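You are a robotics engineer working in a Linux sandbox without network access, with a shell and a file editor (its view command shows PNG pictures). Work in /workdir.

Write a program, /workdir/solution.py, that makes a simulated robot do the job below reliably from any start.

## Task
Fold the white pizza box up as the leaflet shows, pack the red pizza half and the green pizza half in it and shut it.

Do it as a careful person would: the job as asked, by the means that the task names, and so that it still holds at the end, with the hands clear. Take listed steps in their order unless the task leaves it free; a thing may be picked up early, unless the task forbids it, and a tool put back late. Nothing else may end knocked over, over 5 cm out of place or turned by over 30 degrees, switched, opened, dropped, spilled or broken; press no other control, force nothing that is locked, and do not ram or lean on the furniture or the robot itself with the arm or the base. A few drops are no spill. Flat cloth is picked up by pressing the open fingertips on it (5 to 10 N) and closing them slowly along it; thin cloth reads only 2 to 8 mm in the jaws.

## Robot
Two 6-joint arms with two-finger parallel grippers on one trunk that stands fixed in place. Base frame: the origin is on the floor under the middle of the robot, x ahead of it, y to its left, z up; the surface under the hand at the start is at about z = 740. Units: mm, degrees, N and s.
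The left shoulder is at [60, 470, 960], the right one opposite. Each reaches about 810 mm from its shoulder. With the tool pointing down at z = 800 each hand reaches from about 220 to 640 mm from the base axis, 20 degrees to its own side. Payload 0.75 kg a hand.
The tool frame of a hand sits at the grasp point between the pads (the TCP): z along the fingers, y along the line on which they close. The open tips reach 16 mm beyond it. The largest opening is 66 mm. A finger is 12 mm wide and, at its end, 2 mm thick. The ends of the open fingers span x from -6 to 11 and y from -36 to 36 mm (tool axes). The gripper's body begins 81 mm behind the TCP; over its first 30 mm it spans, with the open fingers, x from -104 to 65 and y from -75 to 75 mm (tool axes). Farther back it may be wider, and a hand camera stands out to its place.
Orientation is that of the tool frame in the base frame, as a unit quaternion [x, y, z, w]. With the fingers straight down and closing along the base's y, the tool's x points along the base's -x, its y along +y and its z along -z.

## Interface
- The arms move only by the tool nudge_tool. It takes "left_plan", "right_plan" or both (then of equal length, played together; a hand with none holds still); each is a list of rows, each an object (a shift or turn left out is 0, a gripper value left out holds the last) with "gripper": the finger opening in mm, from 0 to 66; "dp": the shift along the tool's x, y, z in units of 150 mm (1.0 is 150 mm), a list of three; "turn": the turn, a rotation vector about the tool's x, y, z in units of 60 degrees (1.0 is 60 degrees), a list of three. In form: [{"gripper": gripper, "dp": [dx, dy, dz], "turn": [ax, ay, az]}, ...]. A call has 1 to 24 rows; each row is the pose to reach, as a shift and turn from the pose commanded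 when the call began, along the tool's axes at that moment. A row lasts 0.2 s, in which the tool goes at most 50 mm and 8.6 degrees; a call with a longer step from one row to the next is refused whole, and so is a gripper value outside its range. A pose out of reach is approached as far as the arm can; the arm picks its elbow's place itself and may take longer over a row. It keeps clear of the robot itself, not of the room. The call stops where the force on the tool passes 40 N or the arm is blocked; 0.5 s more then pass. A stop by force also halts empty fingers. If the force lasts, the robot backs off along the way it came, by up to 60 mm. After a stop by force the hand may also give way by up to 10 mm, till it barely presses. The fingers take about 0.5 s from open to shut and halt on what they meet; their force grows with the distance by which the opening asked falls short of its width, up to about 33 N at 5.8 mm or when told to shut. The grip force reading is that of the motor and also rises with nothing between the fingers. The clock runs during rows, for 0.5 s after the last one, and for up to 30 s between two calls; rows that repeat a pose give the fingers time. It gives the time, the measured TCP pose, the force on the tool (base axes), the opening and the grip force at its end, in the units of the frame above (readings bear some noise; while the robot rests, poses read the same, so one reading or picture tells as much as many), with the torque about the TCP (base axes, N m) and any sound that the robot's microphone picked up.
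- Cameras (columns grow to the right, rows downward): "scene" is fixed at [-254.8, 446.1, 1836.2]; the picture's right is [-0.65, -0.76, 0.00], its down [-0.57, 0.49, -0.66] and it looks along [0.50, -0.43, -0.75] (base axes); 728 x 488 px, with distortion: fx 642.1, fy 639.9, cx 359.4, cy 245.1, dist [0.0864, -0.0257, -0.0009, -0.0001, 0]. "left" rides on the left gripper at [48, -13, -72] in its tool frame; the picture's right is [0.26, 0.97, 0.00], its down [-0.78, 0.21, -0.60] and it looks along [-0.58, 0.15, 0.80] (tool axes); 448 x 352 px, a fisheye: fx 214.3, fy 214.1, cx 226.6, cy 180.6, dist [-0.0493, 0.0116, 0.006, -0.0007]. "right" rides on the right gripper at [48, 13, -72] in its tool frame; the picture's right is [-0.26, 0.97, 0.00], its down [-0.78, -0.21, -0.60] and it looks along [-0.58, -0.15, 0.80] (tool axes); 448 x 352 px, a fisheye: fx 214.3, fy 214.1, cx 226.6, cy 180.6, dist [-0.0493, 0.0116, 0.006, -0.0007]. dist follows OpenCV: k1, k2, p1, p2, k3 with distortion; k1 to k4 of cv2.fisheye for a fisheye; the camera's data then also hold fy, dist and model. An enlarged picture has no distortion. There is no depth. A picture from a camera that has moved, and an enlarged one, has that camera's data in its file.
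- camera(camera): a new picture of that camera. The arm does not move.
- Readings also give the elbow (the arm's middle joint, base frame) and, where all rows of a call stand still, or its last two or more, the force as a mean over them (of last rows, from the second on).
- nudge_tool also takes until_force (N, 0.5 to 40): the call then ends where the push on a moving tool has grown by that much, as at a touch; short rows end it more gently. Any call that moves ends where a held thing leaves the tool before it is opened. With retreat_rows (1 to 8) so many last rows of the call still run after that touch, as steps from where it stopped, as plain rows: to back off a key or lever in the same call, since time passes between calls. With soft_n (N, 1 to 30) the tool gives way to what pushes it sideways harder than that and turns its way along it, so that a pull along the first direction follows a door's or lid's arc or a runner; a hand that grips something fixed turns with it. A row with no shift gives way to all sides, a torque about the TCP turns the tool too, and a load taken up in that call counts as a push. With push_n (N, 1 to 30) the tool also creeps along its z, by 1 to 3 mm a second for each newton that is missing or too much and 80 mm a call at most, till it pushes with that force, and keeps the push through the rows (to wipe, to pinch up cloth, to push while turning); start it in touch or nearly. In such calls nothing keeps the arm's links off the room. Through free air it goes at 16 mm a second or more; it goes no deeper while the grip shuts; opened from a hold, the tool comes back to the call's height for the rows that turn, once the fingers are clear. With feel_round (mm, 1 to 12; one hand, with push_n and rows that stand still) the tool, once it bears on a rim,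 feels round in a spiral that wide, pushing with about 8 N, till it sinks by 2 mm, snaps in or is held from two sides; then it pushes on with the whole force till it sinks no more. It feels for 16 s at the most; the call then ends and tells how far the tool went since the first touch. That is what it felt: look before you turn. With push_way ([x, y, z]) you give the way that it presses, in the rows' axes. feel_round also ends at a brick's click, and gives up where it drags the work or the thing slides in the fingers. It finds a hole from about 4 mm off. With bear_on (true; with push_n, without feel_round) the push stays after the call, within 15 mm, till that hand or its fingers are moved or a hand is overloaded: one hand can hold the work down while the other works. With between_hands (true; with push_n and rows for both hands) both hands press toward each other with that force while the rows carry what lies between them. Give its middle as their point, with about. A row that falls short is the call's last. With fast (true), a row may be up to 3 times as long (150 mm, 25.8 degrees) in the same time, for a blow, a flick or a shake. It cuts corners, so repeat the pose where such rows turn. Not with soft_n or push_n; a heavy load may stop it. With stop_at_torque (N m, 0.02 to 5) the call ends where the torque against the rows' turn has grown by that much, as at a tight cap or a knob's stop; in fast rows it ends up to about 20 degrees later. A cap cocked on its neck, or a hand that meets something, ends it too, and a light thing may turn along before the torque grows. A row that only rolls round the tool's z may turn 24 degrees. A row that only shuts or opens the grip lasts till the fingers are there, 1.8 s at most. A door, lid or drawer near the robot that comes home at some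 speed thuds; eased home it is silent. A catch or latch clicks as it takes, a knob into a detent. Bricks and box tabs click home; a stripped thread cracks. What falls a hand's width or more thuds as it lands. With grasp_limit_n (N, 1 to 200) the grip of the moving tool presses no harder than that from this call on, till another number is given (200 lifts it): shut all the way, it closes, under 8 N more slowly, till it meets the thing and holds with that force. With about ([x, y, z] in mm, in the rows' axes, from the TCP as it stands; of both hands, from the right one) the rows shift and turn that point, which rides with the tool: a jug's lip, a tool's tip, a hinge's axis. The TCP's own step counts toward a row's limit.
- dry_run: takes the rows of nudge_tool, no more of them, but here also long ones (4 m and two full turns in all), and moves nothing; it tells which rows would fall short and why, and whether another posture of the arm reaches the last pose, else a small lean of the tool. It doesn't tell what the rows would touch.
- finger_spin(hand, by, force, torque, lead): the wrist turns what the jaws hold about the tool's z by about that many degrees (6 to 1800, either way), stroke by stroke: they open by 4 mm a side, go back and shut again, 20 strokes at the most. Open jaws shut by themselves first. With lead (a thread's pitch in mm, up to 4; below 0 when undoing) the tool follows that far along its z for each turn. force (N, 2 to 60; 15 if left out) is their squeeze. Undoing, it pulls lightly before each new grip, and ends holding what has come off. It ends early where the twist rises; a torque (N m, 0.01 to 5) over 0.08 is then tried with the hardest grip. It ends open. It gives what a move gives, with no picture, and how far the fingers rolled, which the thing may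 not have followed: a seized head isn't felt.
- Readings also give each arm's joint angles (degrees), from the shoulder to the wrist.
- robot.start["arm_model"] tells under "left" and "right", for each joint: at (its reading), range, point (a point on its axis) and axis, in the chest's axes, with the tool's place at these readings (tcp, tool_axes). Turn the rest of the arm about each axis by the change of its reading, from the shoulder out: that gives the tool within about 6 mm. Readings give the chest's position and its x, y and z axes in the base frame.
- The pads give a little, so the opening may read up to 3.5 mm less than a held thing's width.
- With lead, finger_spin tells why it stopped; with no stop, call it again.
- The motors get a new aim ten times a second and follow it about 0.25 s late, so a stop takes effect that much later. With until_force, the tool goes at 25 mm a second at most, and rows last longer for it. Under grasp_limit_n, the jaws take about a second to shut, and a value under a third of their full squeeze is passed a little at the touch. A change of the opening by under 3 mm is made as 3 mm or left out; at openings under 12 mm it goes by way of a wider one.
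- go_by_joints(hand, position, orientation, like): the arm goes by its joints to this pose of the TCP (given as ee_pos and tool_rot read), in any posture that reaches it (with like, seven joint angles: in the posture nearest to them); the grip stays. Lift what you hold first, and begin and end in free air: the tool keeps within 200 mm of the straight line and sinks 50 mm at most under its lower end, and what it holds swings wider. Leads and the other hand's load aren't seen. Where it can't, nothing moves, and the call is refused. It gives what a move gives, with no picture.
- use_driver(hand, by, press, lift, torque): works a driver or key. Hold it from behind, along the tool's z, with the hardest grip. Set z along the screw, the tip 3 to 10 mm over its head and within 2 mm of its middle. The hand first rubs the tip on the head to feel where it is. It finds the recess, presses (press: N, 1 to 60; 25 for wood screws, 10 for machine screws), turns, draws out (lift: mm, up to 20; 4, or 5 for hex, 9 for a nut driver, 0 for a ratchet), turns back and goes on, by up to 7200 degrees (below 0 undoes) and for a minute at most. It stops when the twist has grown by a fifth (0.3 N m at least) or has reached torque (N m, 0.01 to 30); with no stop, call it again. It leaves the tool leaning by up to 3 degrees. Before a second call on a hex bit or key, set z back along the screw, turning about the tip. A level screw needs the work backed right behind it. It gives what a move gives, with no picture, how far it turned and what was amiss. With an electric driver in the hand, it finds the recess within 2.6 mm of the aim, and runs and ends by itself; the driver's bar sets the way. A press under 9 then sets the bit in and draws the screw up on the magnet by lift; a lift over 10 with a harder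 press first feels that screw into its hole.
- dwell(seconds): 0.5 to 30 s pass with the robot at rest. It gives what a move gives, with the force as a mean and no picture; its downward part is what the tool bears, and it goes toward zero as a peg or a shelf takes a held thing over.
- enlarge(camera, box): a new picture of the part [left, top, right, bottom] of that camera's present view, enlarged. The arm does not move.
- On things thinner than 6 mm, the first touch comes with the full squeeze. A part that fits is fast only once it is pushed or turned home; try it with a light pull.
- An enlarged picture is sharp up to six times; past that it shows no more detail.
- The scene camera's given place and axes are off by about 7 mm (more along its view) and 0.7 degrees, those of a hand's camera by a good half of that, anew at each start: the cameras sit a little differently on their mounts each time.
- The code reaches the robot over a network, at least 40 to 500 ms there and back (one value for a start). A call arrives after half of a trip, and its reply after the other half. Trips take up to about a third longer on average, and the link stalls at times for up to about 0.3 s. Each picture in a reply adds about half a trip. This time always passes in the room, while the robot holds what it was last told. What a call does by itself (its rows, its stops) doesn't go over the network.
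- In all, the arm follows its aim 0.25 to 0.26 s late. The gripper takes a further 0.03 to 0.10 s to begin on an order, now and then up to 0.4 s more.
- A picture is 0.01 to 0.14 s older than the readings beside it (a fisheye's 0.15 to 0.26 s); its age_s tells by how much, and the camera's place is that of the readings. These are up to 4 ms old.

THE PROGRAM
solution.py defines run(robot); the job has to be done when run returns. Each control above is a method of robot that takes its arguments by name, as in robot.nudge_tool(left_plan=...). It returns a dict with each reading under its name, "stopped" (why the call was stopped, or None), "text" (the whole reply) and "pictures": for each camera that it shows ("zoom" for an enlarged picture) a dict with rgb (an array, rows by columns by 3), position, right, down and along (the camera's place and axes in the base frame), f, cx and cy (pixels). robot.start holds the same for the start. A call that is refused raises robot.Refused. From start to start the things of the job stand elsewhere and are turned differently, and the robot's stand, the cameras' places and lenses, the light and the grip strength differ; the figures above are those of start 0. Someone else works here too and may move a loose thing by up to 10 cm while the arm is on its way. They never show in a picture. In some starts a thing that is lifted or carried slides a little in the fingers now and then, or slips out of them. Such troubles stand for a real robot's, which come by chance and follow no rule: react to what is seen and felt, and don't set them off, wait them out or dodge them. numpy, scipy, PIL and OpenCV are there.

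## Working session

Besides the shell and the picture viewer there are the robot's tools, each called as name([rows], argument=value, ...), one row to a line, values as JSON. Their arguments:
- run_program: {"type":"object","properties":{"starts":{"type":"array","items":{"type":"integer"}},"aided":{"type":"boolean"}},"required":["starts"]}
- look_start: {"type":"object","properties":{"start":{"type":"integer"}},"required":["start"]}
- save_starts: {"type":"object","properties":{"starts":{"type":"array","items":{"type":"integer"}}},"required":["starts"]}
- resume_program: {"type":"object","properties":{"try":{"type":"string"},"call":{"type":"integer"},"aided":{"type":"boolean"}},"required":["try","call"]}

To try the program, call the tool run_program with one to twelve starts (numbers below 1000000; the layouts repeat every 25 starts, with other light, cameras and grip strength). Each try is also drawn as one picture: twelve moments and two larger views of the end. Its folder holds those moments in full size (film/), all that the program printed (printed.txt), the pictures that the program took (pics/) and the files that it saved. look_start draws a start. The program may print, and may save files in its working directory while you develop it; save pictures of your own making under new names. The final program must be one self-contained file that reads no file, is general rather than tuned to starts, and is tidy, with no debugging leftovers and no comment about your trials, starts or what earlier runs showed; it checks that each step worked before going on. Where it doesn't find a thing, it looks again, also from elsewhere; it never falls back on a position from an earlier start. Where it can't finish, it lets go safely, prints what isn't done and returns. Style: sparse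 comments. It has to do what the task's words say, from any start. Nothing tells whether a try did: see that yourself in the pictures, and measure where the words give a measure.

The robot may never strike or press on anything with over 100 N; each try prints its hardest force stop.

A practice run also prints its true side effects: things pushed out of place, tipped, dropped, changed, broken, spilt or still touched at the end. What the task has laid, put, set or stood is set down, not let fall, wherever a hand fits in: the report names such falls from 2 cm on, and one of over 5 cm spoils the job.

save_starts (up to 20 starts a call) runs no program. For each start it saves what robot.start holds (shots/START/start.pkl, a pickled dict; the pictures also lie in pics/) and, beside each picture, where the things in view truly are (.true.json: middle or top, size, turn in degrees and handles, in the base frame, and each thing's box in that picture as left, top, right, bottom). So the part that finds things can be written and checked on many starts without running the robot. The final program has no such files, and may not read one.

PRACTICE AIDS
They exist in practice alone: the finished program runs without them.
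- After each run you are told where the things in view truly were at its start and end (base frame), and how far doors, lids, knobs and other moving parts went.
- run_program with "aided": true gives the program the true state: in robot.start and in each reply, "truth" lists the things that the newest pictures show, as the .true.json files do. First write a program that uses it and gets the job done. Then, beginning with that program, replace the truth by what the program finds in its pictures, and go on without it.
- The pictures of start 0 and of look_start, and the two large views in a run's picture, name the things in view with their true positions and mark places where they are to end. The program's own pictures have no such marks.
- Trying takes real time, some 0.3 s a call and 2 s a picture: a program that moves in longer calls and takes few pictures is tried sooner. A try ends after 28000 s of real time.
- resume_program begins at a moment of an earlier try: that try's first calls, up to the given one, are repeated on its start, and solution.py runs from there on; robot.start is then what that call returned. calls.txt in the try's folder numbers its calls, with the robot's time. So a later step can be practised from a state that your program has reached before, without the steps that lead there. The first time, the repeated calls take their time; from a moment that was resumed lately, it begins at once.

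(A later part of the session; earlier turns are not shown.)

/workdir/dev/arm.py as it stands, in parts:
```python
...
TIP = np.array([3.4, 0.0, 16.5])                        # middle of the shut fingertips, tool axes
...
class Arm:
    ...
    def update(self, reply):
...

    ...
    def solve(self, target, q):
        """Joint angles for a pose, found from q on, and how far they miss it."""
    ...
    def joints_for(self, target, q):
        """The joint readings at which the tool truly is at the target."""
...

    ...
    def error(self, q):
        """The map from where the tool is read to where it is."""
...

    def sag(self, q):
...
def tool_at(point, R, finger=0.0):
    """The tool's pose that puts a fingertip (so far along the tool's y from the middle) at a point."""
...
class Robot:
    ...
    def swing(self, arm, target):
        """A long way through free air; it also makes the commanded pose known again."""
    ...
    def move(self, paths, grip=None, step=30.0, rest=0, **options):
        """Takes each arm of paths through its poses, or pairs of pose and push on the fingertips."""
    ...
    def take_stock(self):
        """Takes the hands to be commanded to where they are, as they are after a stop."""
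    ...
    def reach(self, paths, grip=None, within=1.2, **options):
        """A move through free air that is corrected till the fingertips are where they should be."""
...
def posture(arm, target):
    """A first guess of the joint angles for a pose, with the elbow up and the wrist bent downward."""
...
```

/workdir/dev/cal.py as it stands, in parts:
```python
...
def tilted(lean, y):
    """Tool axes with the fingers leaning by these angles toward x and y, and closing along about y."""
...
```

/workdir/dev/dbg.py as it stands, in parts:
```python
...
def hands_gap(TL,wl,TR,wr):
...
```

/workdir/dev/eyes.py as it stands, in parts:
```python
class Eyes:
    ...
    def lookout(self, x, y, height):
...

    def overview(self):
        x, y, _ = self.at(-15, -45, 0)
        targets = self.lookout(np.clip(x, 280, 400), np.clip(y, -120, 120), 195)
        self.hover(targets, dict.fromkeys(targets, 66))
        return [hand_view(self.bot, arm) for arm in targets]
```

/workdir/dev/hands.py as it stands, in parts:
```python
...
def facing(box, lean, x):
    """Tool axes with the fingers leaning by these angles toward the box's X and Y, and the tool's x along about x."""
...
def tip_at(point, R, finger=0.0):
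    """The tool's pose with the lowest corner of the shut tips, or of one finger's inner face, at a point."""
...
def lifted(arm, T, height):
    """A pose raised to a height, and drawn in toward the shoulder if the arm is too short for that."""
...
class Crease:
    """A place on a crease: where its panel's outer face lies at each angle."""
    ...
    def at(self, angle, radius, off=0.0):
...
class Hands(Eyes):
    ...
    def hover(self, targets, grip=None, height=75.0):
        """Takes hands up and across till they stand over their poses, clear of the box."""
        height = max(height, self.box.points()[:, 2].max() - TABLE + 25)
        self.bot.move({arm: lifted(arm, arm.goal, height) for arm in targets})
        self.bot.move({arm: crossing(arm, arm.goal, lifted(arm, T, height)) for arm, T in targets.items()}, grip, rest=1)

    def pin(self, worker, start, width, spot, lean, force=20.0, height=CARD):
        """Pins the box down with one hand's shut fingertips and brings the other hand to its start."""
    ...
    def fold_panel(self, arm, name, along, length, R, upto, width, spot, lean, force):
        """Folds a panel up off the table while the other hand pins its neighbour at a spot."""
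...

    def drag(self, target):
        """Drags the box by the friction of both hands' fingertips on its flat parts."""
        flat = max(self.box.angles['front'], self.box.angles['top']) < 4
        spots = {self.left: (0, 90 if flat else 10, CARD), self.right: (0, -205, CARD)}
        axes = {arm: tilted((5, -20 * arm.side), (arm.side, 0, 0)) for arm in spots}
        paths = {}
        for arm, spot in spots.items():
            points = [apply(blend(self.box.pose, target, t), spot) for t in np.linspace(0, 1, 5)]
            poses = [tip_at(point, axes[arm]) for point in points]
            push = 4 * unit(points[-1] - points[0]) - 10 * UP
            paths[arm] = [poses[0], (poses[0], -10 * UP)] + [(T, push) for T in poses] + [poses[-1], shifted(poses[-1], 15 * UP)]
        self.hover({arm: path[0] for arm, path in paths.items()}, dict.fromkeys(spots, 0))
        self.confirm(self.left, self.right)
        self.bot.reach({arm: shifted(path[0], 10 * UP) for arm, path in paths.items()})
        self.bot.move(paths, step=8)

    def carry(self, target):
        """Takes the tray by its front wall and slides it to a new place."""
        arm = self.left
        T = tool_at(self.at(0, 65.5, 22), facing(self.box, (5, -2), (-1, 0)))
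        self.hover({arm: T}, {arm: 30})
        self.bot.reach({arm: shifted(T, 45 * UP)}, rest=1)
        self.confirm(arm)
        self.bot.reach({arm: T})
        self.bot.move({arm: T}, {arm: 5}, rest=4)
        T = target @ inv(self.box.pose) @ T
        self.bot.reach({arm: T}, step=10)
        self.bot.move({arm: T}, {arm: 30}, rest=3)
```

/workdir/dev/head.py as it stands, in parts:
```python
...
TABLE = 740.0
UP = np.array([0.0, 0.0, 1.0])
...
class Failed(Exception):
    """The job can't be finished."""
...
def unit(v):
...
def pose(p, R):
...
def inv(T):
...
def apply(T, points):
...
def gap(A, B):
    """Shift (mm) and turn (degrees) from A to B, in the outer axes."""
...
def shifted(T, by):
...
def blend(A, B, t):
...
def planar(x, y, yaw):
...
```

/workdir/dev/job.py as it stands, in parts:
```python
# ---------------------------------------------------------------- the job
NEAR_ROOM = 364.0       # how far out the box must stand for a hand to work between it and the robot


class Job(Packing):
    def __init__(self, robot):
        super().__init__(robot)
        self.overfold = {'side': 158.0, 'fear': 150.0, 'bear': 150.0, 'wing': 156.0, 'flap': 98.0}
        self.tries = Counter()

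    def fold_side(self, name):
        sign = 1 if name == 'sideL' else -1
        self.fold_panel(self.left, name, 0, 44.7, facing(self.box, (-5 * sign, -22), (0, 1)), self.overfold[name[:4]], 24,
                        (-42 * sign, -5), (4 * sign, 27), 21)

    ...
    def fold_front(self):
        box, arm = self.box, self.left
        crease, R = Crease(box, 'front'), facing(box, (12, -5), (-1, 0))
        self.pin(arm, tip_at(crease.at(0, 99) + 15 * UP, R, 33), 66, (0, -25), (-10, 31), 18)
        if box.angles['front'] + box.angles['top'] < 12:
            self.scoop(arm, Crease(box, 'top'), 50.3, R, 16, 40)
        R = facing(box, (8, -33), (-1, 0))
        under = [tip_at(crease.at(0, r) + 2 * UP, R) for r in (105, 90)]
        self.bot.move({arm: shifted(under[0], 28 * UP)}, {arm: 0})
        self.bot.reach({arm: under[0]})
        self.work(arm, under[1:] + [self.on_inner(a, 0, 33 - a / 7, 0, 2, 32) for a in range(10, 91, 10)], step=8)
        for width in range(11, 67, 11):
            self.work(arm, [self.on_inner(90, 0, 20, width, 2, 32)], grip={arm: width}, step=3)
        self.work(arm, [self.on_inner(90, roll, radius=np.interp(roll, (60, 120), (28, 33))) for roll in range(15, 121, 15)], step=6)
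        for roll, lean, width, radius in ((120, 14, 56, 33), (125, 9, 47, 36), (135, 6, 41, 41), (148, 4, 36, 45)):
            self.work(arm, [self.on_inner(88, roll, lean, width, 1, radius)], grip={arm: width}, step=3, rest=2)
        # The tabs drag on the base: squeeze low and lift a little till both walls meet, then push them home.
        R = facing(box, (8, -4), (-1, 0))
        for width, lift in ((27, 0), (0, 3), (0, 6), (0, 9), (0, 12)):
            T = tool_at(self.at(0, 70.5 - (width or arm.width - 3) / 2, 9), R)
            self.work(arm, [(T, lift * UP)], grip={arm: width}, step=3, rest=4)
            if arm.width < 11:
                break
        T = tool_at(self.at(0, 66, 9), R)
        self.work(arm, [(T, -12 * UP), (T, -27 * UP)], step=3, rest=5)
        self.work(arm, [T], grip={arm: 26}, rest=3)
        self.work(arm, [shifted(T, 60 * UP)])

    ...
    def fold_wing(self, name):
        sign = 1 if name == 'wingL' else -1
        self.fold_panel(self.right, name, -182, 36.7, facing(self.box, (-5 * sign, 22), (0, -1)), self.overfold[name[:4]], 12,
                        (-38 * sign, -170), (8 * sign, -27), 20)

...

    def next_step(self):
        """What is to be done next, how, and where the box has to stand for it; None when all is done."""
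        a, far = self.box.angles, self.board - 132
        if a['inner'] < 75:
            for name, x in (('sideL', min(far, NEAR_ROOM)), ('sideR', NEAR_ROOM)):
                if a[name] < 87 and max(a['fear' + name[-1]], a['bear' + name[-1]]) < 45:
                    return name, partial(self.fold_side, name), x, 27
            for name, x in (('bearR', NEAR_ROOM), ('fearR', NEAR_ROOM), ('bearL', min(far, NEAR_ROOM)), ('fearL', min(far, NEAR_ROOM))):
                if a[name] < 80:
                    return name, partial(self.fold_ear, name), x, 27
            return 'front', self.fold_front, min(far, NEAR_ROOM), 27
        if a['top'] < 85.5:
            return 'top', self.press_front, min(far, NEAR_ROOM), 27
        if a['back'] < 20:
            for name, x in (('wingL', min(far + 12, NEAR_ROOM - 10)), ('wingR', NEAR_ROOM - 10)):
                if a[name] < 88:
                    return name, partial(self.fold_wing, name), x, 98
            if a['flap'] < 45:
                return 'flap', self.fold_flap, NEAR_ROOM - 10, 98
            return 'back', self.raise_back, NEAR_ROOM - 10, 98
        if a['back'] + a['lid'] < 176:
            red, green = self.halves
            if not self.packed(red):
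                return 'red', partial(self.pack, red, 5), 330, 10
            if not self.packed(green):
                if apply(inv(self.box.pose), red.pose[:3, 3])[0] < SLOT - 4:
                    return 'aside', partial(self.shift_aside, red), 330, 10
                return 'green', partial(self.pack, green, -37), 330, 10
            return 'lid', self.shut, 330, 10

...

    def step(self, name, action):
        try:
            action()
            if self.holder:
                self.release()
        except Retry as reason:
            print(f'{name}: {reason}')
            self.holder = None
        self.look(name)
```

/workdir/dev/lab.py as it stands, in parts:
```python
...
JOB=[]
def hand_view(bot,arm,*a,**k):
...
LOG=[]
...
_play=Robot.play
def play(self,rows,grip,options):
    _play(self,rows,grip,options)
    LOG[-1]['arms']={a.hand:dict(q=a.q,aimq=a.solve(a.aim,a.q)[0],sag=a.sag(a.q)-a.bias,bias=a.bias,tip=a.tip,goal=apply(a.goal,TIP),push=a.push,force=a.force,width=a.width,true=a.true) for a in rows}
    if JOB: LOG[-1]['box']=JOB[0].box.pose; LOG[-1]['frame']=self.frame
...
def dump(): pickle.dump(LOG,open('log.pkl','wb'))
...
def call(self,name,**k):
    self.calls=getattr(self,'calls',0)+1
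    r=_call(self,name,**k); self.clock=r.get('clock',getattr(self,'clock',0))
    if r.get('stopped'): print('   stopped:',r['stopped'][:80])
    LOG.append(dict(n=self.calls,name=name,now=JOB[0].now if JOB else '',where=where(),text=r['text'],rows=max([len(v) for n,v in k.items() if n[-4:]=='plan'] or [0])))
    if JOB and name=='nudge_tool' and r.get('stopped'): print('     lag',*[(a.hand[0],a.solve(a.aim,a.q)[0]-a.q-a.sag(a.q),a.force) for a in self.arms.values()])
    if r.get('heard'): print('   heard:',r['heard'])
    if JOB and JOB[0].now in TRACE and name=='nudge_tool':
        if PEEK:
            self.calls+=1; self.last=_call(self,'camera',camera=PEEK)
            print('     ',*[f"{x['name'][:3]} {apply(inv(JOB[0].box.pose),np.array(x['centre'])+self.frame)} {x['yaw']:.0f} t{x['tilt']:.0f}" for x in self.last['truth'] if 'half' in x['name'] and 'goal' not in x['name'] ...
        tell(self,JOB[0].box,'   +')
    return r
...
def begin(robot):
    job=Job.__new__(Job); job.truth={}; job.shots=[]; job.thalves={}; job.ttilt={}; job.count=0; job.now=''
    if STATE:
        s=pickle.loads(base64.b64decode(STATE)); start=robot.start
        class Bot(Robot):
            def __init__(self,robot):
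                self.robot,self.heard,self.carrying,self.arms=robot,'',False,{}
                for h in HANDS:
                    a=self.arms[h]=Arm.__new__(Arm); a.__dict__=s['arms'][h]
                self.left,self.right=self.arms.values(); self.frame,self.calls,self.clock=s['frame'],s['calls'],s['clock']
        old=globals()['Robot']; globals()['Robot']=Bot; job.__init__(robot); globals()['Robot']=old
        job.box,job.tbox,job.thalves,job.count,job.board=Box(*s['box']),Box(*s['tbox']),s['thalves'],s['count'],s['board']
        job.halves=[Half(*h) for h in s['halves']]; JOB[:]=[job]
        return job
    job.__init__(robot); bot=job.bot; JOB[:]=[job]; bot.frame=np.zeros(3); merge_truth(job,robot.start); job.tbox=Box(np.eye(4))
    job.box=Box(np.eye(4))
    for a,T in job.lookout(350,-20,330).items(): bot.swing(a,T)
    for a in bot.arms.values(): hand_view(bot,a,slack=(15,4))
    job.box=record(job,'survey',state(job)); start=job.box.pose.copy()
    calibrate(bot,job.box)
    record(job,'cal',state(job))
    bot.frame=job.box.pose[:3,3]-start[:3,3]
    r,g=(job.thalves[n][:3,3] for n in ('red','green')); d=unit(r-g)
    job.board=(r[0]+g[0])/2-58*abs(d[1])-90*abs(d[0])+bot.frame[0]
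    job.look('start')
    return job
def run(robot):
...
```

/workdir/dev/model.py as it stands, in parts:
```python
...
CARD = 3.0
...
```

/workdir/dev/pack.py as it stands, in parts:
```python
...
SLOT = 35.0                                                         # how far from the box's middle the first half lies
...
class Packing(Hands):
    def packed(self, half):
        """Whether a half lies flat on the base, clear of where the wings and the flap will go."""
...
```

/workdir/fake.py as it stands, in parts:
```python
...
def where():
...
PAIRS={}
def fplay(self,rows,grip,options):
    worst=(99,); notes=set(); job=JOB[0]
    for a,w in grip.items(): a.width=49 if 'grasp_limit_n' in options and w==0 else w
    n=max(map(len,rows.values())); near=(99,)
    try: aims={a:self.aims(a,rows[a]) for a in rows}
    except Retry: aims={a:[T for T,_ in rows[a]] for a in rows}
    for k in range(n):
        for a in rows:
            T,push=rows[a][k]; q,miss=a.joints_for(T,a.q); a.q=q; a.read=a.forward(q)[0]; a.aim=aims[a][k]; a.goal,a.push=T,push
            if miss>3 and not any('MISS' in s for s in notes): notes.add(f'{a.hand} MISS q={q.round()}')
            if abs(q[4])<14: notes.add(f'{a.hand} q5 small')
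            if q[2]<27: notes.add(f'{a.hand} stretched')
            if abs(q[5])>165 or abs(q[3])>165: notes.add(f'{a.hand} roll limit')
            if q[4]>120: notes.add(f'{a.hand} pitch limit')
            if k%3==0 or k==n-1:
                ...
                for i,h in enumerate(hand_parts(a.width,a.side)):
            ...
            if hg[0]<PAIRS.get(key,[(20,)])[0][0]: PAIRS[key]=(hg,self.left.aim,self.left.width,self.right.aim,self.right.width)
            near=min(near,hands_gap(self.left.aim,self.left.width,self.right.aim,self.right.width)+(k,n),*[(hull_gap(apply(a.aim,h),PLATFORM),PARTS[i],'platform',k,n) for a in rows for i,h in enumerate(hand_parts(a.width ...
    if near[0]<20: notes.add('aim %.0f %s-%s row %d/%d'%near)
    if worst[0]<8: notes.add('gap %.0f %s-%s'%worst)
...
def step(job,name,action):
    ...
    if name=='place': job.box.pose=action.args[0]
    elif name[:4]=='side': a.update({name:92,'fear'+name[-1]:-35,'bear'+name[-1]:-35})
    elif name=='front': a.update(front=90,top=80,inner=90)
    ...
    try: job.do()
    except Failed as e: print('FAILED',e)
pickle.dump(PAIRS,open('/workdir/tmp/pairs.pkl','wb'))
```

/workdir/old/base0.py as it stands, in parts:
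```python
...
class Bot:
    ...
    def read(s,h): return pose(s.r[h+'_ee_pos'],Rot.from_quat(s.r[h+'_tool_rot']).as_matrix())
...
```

```bash
cd /workdir
python3 - <<'E'
import re
s=open('fake.py').read()
s=s.replace("near=min(near,hands_gap(self.left.aim,self.left.width,self.right.aim,self.right.width)+(k,n),*[","near=min(near,near,*[")
s=re.sub(r"            hg=hands_gap.*\n.*\n","",s).replace("pickle.dump(PAIRS,open('/workdir/tmp/pairs.pkl','wb'))\n","").replace('near[0]<20','near[0]<9')
s=s.replace("    elif name[:4]=='side': a.update({name:92,'fear'+name[-1]:-35,'bear'+name[-1]:-35})","    elif name[:4]=='side': a.update({name:92,'fear'+name[-1]:-41,'bear'+name[-1]:-41} if action.args[1]>140 else {name:78})")
open('fake.py','w').write(s)

s=open('dev/hands.py').read()
s=s.replace('''        height = max(height, self.box.points()[:, 2].max() - TABLE + 25)
        self.bot.move({arm: lifted(arm, arm.goal, height) for arm in targets})
''','''        height = max(height, self.box.points()[:, 2].max() - TABLE + 25)
        rise = max(TABLE + height - apply(arm.goal, TIP)[2] for arm in targets)
        if rise > 0:
            self.bot.move({arm: lifted(arm, shifted(arm.goal, rise * UP * (arm.goal[2, 3] < TABLE + 120)), height) for arm in targets})
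''')
old=s[s.index("    def drag(self, target):"):]
new='''    def drag(self, target):
        """Drags the flat blank by the friction of both hands' fingertips."""
        paths = {}
        for arm, y in ((self.left, 90), (self.right, -190)):
            nearest = min(apply(T, [0, y, 0])[0] for T in (self.box.pose, target))
            spot, R = (np.clip(305 - nearest, 0, 60), y, CARD), tilted((5, -20 * arm.side), (arm.side, 0, 0))
            points = [apply(blend(self.box.pose, target, t), spot) for t in np.linspace(0, 1, 5)]
            poses = [tip_at(point, R) for point in points]
            push = 4 * unit(points[-1] - points[0]) - 10 * UP
            paths[arm] = [poses[0], (poses[0], -10 * UP)] + [(T, push) for T in poses]
        self.hover({arm: path[0] for arm, path in paths.items()}, dict.fromkeys(paths, 0))
        self.confirm(self.left, self.right)
        self.bot.reach({arm: shifted(path[0], 10 * UP) for arm, path in paths.items()})
        self.bot.move(paths, step=8, rest=1)
        for _ in range(3):
            lags = {arm: (apply(arm.goal, TIP) - arm.tip) * [1, 1, 0] for arm in paths}
            if max(map(np.linalg.norm, lags.values())) < 2:
                break
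            self.bot.move({arm: (arm.goal, arm.push + np.clip(.6 * lag, -3, 3)) for arm, lag in lags.items()}, rest=1)
        self.bot.move({arm: [(arm.goal, -10 * UP), arm.goal, shifted(arm.goal, 15 * UP)] for arm in paths}, step=8)

    def carry(self, target):
        """Takes the box by a standing wall and slides it to a new place."""
        arm = self.left
        if self.box.angles['inner'] > 75:
            T = tool_at(self.at(0, 65.5, 22), facing(self.box, (5, -2), (-1, 0)))
        else:
            T = tool_at(Crease(self.box, 'sideL').at(self.box.angles['sideL'], 28, -1.5), facing(self.box, (0, -15), (0, 1)))
        self.hover({arm: T}, {arm: 30})
        self.bot.reach({arm: shifted(T, 45 * UP)}, rest=1)
        self.confirm(arm)
        self.bot.reach({arm: T})
        self.bot.move({arm: T}, {arm: 0}, rest=4)
        T = target @ inv(self.box.pose) @ T
        self.bot.reach({arm: T}, step=10)
        self.bot.move({arm: T}, {arm: 30}, rest=3)
'''
s=s.replace(old,new)
open('dev/hands.py','w').write(s)

s=open('dev/eyes.py').read()
old=s[s.index("    def overview(self):"):]
new='''    def withdraw(self, targets):
        """Takes both hands up to these poses, also after a move that was broken off."""
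        for attempt in range(5):
            try:
                if attempt:
                    self.bot.take_stock()
                    self.bot.move({arm: shifted(arm.goal, [15 * (arm.goal[0, 3] < 330), 15 * arm.side, 25]) for arm in targets})
                self.hover(targets, dict.fromkeys(targets, 66))
                if self.bot.astray:
                    for arm, T in targets.items():
                        self.bot.swing(arm, T)
                    self.bot.astray = False
                return
            except Retry as reason:
                print(f'withdrawing: {reason}')
        raise Failed('the hands do not come clear')

    def overview(self):
        x, y, _ = self.at(-15, -45, 0)
        targets = self.lookout(np.clip(x, 280, 400), np.clip(y, -120, 120), 195)
        self.withdraw(targets)
        return [hand_view(self.bot, arm) for arm in targets]
'''
s=s.replace(old,new)
open('dev/eyes.py','w').write(s)

s=open('dev/job.py').read()
s=s.replace("NEAR_ROOM = 364.0       # how far out the box must stand for a hand to work between it and the robot\n\n\n","")
s=s.replace("{'side': 158.0, 'fear'","{'side': 158.0, 'fear'")
s=s.replace('''    def fold_side(self, name):
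        sign = 1 if name == 'sideL' else -1
        self.fold_panel(self.left, name, 0, 44.7, facing(self.box, (-5 * sign, -22), (0, 1)), self.overfold[name[:4]], 24,
                        (-42 * sign, -5), (4 * sign, 27), 21)''','''    def fold_side(self, name, upto):
        sign = 1 if name == 'sideL' else -1
        self.fold_panel(self.left, name, 0, 44.7, facing(self.box, (-5 * sign, -22), (0, 1)), upto, 24,
                        (-42 * sign, -7), (4 * sign, 31), 21)''')
s=s.replace("66, (0, -25), (-10, 31), 18)","66, (0, -30), (-10, 33), 18)")
old=s[s.index("    def next_step(self):"):s.index("    def step(self, name, action):")]
new='''    def near_room(self, arm):
        """How far out the box must stand for this hand to work between it and the robot's stand."""
        T = tool_at([272, 27 if arm is self.left else -85, TABLE], tilted((5, -22 * arm.side), (arm.side, 0, 0)))
        q, _ = arm.joints_for(T, posture(arm, T))
        rail = apply(T, [0, 0, -90])
        return 367 + max(0.0, (rail - apply(inv(arm.error(q)), rail))[0])

    def next_step(self):
        """What is to be done next, how, and between which x and at which y the box has to stand for it."""
        a, near, far = self.box.angles, self.near_room(self.left), self.board - 138

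        def inward(x):
            return min(x - 14, near), min(x, near + 16)

        if a['inner'] < 75:
            # A side that is folded all the way bends its ears outward, and those need room before the board.
            upto = self.overfold['side']
            if a['sideL'] < 60:
                return 'sideL', partial(self.fold_side, 'sideL', upto if near + 128 < self.board else 134), inward(far), 27
            for end, xs in (('R', (near, near + 9)), ('L', inward(far - 10))):
                if a['side' + end] < 87 and max(a['fear' + end], a['bear' + end]) < 45:
                    return 'side' + end, partial(self.fold_side, 'side' + end, upto), xs, 27
                for name in ('bear' + end, 'fear' + end):
                    if a[name] < 80:
                        return name, partial(self.fold_ear, name), (max(xs[0], self.near_room(self.right) * (end == 'R')),
                                                                    max(xs[1], self.near_room(self.right) * (end == 'R') + 9)), 27
            return 'front', self.fold_front, (330, 390), 27
        if a['top'] < 85.5:
            return 'top', self.press_front, (320, 390), 27
        if a['back'] < 20:
            near = self.near_room(self.right) - 10
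            for name, xs in (('wingL', inward(far + 10)), ('wingR', (near, near + 12))):
                if a[name] < 88:
                    return name, partial(self.fold_wing, name), xs, 98
            return ('flap', self.fold_flap, (330, 390), 98) if a['flap'] < 45 else ('back', self.raise_back, (330, 390), 98)
        if a['back'] + a['lid'] < 176:
            red, green = self.halves
            if not self.packed(red):
                return 'red', partial(self.pack, red, 5), (325, 335), 10
            if self.packed(green):
                return 'lid', self.shut, (315, 350), 10
            if apply(inv(self.box.pose), red.pose[:3, 3])[0] < SLOT - 4:
                return 'aside', partial(self.shift_aside, red), (325, 340), 10
            return 'green', partial(self.pack, green, -37), (325, 340), 10

    def do(self):
        while step := self.next_step():
            name, action, (low, high), y = step
            target = planar((low + high) / 2, y, 0)
            off = abs(gap(self.box.pose, target))
            if off[0] > (high - low) / 2 or off[1] > 12 or off[5] > 4:
                name, action = 'place', partial(self.carry if self.box.angles['sideL'] > 60 else self.drag, target)
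            self.tries[name] += 1
            if self.tries[name] > (30 if name == 'place' else 4):
                raise Failed(name)
            self.step(name, action)

'''
s=s.replace(old,new)
open('dev/job.py','w').write(s)
s=open('dev/lab.py').read()
s=s.replace("self.robot,self.heard,self.carrying,self.arms=robot,'',False,{}","self.robot,self.heard,self.carrying,self.astray,self.arms=robot,'',False,False,{}")
s=s.replace("""    _play(self,rows,grip,options)
    LOG[-1]['arms']=""","""    try: _play(self,rows,grip,options)
    finally: note(self,rows)
def note(self,rows):
    LOG[-1]['arms']=""")
s=s.replace("    except Failed as e: print('FAILED',e)","    except Failed as e: print('FAILED',e)\n    finally: dump()")
open('dev/lab.py','w').write(s)
E
./mk && python3 fake.py 5 19 -v | cut -c1-170
```

```text
layout 5
place
sideL
  ** hover:875<withdraw:793<overview:806 gap 7 f--cam
sideR
bearR
fearR
bearL
fearL
front
top
place
wingL
wingR
flap
back
place
red
   plan red left lean 34 grip [0.  4.3 9.3] side 10 via [131.    8.   48.5] 0.1s
aside
green
   plan green right lean 25 grip [ 0.  -5.3  6.4] side 6 via [115.5 -36.5 -41.5] 0.1s
lid
layout 19
place
sideL
  ** pin:885<fold_panel:960<fold_side:1108 aim 0 rail-platform row 8/9
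  ** scoop:911<<genexpr>:962<fold_panel:962<fold_side:1108 aim 0 rail-platform row 0/10
  ** scoop:926<<genexpr>:962<fold_panel:962<fold_side:1108 aim 0 rail-platform row 5/6
  ** turn_up:942<fold_panel:965<fold_side:1108 aim 0 rail-platform row 0/9
  ** turn_up:943<fold_panel:965<fold_side:1108 aim 3 rail-platform row 17/18
  ** turn_up:945<fold_panel:965<fold_side:1108 aim 3 rail-platform row 0/3
  ** turn_up:947<fold_panel:965<fold_side:1108 aim 2 rail-platform row 8/9
  ** turn_up:955<fold_panel:965<fold_side:1108 aim 0 rail-platform row 3/5
  ** release:892 aim 4 rail-platform row 0/8
place
sideR
bearR
fearR
  ** fold_ear:1123 aim 9 rail-platform row 1/2
place
sideL
  ** pin:883<fold_panel:960<fold_side:1108 aim 1 rail-platform row 1/2 gap 0 rail-platform
  ** pin:885<fold_panel:960<fold_side:1108 gap 0 rail-platform aim 0 rail-platform row 6/9
  ** turn_up:943<fold_panel:965<fold_side:1108 gap 0 rail-platform aim 0 rail-platform row 3/17
  ** turn_up:945<fold_panel:965<fold_side:1108 aim 0 rail-platform row 0/3 gap 0 rail-platform
  ** turn_up:947<fold_panel:965<fold_side:1108 aim 0 rail-platform row 8/9 gap 0 rail-platform
  ** turn_up:955<fold_panel:965<fold_side:1108 aim 0 rail-platform row 3/5 gap 0 rail-platform
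  ** release:892 aim 0 rail-platform row 3/8 gap 0 rail-platform
  ** hover:875<withdraw:793<overview:806 gap 7 f--cam
bearL
fearL
  ** fold_ear:1126 left q5 small
  ** fold_ear:1129 left q5 small
place
front
top
place
wingL
  ** pin:885<fold_panel:960<fold_wing:1177 aim 6 rail-platform row 8/9
  ** scoop:911<<genexpr>:962<fold_panel:962<fold_wing:1177 aim 6 rail-platform row 0/10
  ** scoop:926<<genexpr>:962<fold_panel:962<fold_wing:1177 aim 6 rail-platform row 5/6
  ** turn_up:942<fold_panel:965<fold_wing:1177 aim 6 rail-platform row 0/9
  ** turn_up:947<fold_panel:965<fold_wing:1177 aim 8 rail-platform row 8/9
  ** turn_up:955<fold_panel:965<fold_wing:1177 aim 6 rail-platform row 3/5
place
wingR
flap
back
place
red
   plan red left lean 19 grip [ 0.  -2.   5.9] side 6 via [110.   12.5  39. ] 0.1s
aside
green
   plan green right lean 11 grip [-0.   1.   5.2] side 6 via [ 79.5 -31.5 -51. ] 0.0s
lid
```

```bash
cd /workdir && python3 - <<'E'
s=open('dev/job.py').read()
old=s[s.index("    def near_room(self, arm):"):s.index("        if a['back'] + a['lid'] < 176:")]
new='''    def near_room(self):
        """How far out the box must stand for the hands to work between it and the robot's stand."""
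        errors = [0.0]
        for arm, y in ((self.left, 27), (self.right, -30)):
            T = tool_at([272, y, TABLE], tilted((5, -22 * arm.side), (arm.side, 0, 0)))
            rail = apply(T, [0, 0, -90])
            errors.append((rail - apply(inv(arm.error(posture(arm, T))), rail))[0])
        return 367 + max(errors)

    def next_step(self):
        """What is to be done next, how, and between which x and at which y the box has to stand for it."""
        a, x = self.box.angles, self.near_room()
        near, far, anywhere = (x, x + 9), (min(self.board - 150, x), min(self.board - 138, x + 16)), (330, 390)
        if a['inner'] < 75:
            # A side that is folded all the way bends its ears outward, and those need room before the board.
            if a['sideL'] < 60:
                return 'sideL', partial(self.fold_side, 'sideL', self.overfold['side'] if x + 128 < self.board else 134), far, 27
            for end, span in (('R', near), ('L', far)):
                if a['side' + end] < 87 and max(a['fear' + end], a['bear' + end]) < 45:
                    return 'side' + end, partial(self.fold_side, 'side' + end, self.overfold['side']), span, 27
                for name in ('bear' + end, 'fear' + end):
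                    if a[name] < 80:
                        return name, partial(self.fold_ear, name), span, 27
            return 'front', self.fold_front, anywhere, 27
        if a['top'] < 85.5:
            return 'top', self.press_front, anywhere, 27
        if a['back'] < 20:
            for name, span in (('wingL', np.add(far, (-10, 10))), ('wingR', np.add(near, (-8, 4)))):
                if a[name] < 88:
                    return name, partial(self.fold_wing, name), span, 98
            return ('flap', self.fold_flap, anywhere, 98) if a['flap'] < 45 else ('back', self.raise_back, anywhere, 98)
'''
s=s.replace(old,new)
s=s.replace("(-42 * sign, -7), (4 * sign, 31), 21)","(max(-42 * sign, 288 - self.box.pose[0, 3]), -7), (4 * sign, 31), 21)")
s=s.replace("(-38 * sign, -170), (8 * sign, -27), 20)","(max(-38 * sign, 294 - self.box.pose[0, 3]), -170), (8 * sign, -27), 20)")
open('dev/job.py','w').write(s)
E
./mk && python3 fake.py 19 22 17 11 10 | cut -c1-170; python3 fake.py $(seq 0 24) first | grep -B1 '\*\*' | cut -c1-150
```

```text
layout 19
  ** hover:875<withdraw:793<overview:806 gap 5 f--cam
  ** fold_ear:1123 aim 9 rail-platform row 1/2
  ** hover:875<withdraw:793<overview:806 gap 1 f--cam
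  ** fold_ear:1126 left q5 small
  ** fold_ear:1129 left q5 small
  ** turn_up:947<fold_panel:965<fold_wing:1177 gap 8 cam-rail
  ** turn_up:955<fold_panel:965<fold_wing:1177 gap 8 cam-rail
  ** hover:875<withdraw:793<overview:806 gap 3 cam-f+
   plan red left lean 19 grip [ 0.  -2.   5.9] side 6 via [110.   12.5  39. ] 0.1s
   plan green right lean 11 grip [-0.   1.   5.2] side 6 via [ 79.5 -31.5 -51. ] 0.0s
layout 22
  ** fold_ear:1123 aim 9 rail-platform row 1/2
  ** hover:875<withdraw:793<overview:806 gap 7 f--cam
  ** fold_ear:1126 left q5 small
  ** fold_ear:1129 left q5 small
   plan red left lean 6 grip [-0.   0.   4.4] side 6 via [109.  55.  50.] 0.0s
   plan green left lean 23 grip [-0.   2.3  8.4] side 10 via [  95.5   10.5 -130. ] 0.1s
layout 17
  ** fold_ear:1123 aim 9 rail-platform row 1/2
  ** hover:875<withdraw:793<overview:806 gap 7 f--cam
  ** fold_ear:1126 left q5 small
   plan red left lean 6 grip [-0.   0.   4.4] side 6 via [110.   59.5  47. ] 0.0s
   plan green left lean 22 grip [-0.   2.3  6.2] side 6 via [  92.    14.5 -132.9] 0.1s
layout 11
  ** hover:875<withdraw:793<overview:806 gap 7 f--cam
  ** fold_ear:1123 aim 9 rail-platform row 1/2
  ** fold_ear:1126 left q5 small
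   plan red left lean 19 grip [ 0.  -2.   5.9] side 6 via [117.5  18.   44.5] 0.1s
   plan green right lean 22 grip [0.  2.3 6.2] side 6 via [ 95.5 -27.  -45.5] 0.1s
layout 10
  ** hover:875<withdraw:793<overview:806 gap 7 f--cam
   plan red right lean 22 grip [0.  2.3 6.2] side 6 via [100.  -15.  -34.4] 0.1s
   plan green right lean 37 grip [-0.  -4.   9.5] side 10 via [100.  -15.  145.6] 1.2s
```

```bash
cd /workdir && python3 - <<'E'
s=open('dev/eyes.py').read()
s=s.replace("""                self.hover(targets, dict.fromkeys(targets, 66))
""","""                self.hover(targets)
                self.bot.move(targets, dict.fromkeys(targets, 66), rest=2)
""")
open('dev/eyes.py','w').write(s)
s=open('dev/lab.py').read()
s=s.replace("    if r.get('stopped'): print('   stopped:',r['stopped'][:80])\n","    if r.get('stopped'): print('   stop',self.calls,where(),r['stopped'][11:66])\n")
s=s.replace("    if JOB and name=='nudge_tool' and r.get('stopped'): print('     lag',*[(a.hand[0],a.solve(a.aim,a.q)[0]-a.q-a.sag(a.q),a.force) for a in self.arms.values()])\n","")
s=s.replace("    job.look('start')\n","    job.look('start'); print('near %.0f board %.0f'%(job.near_room(),job.board))\n")
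open('dev/lab.py','w').write(s)
E
./mk && python3 fake.py 19 | grep -c '\*\*'
```

```text
5
```

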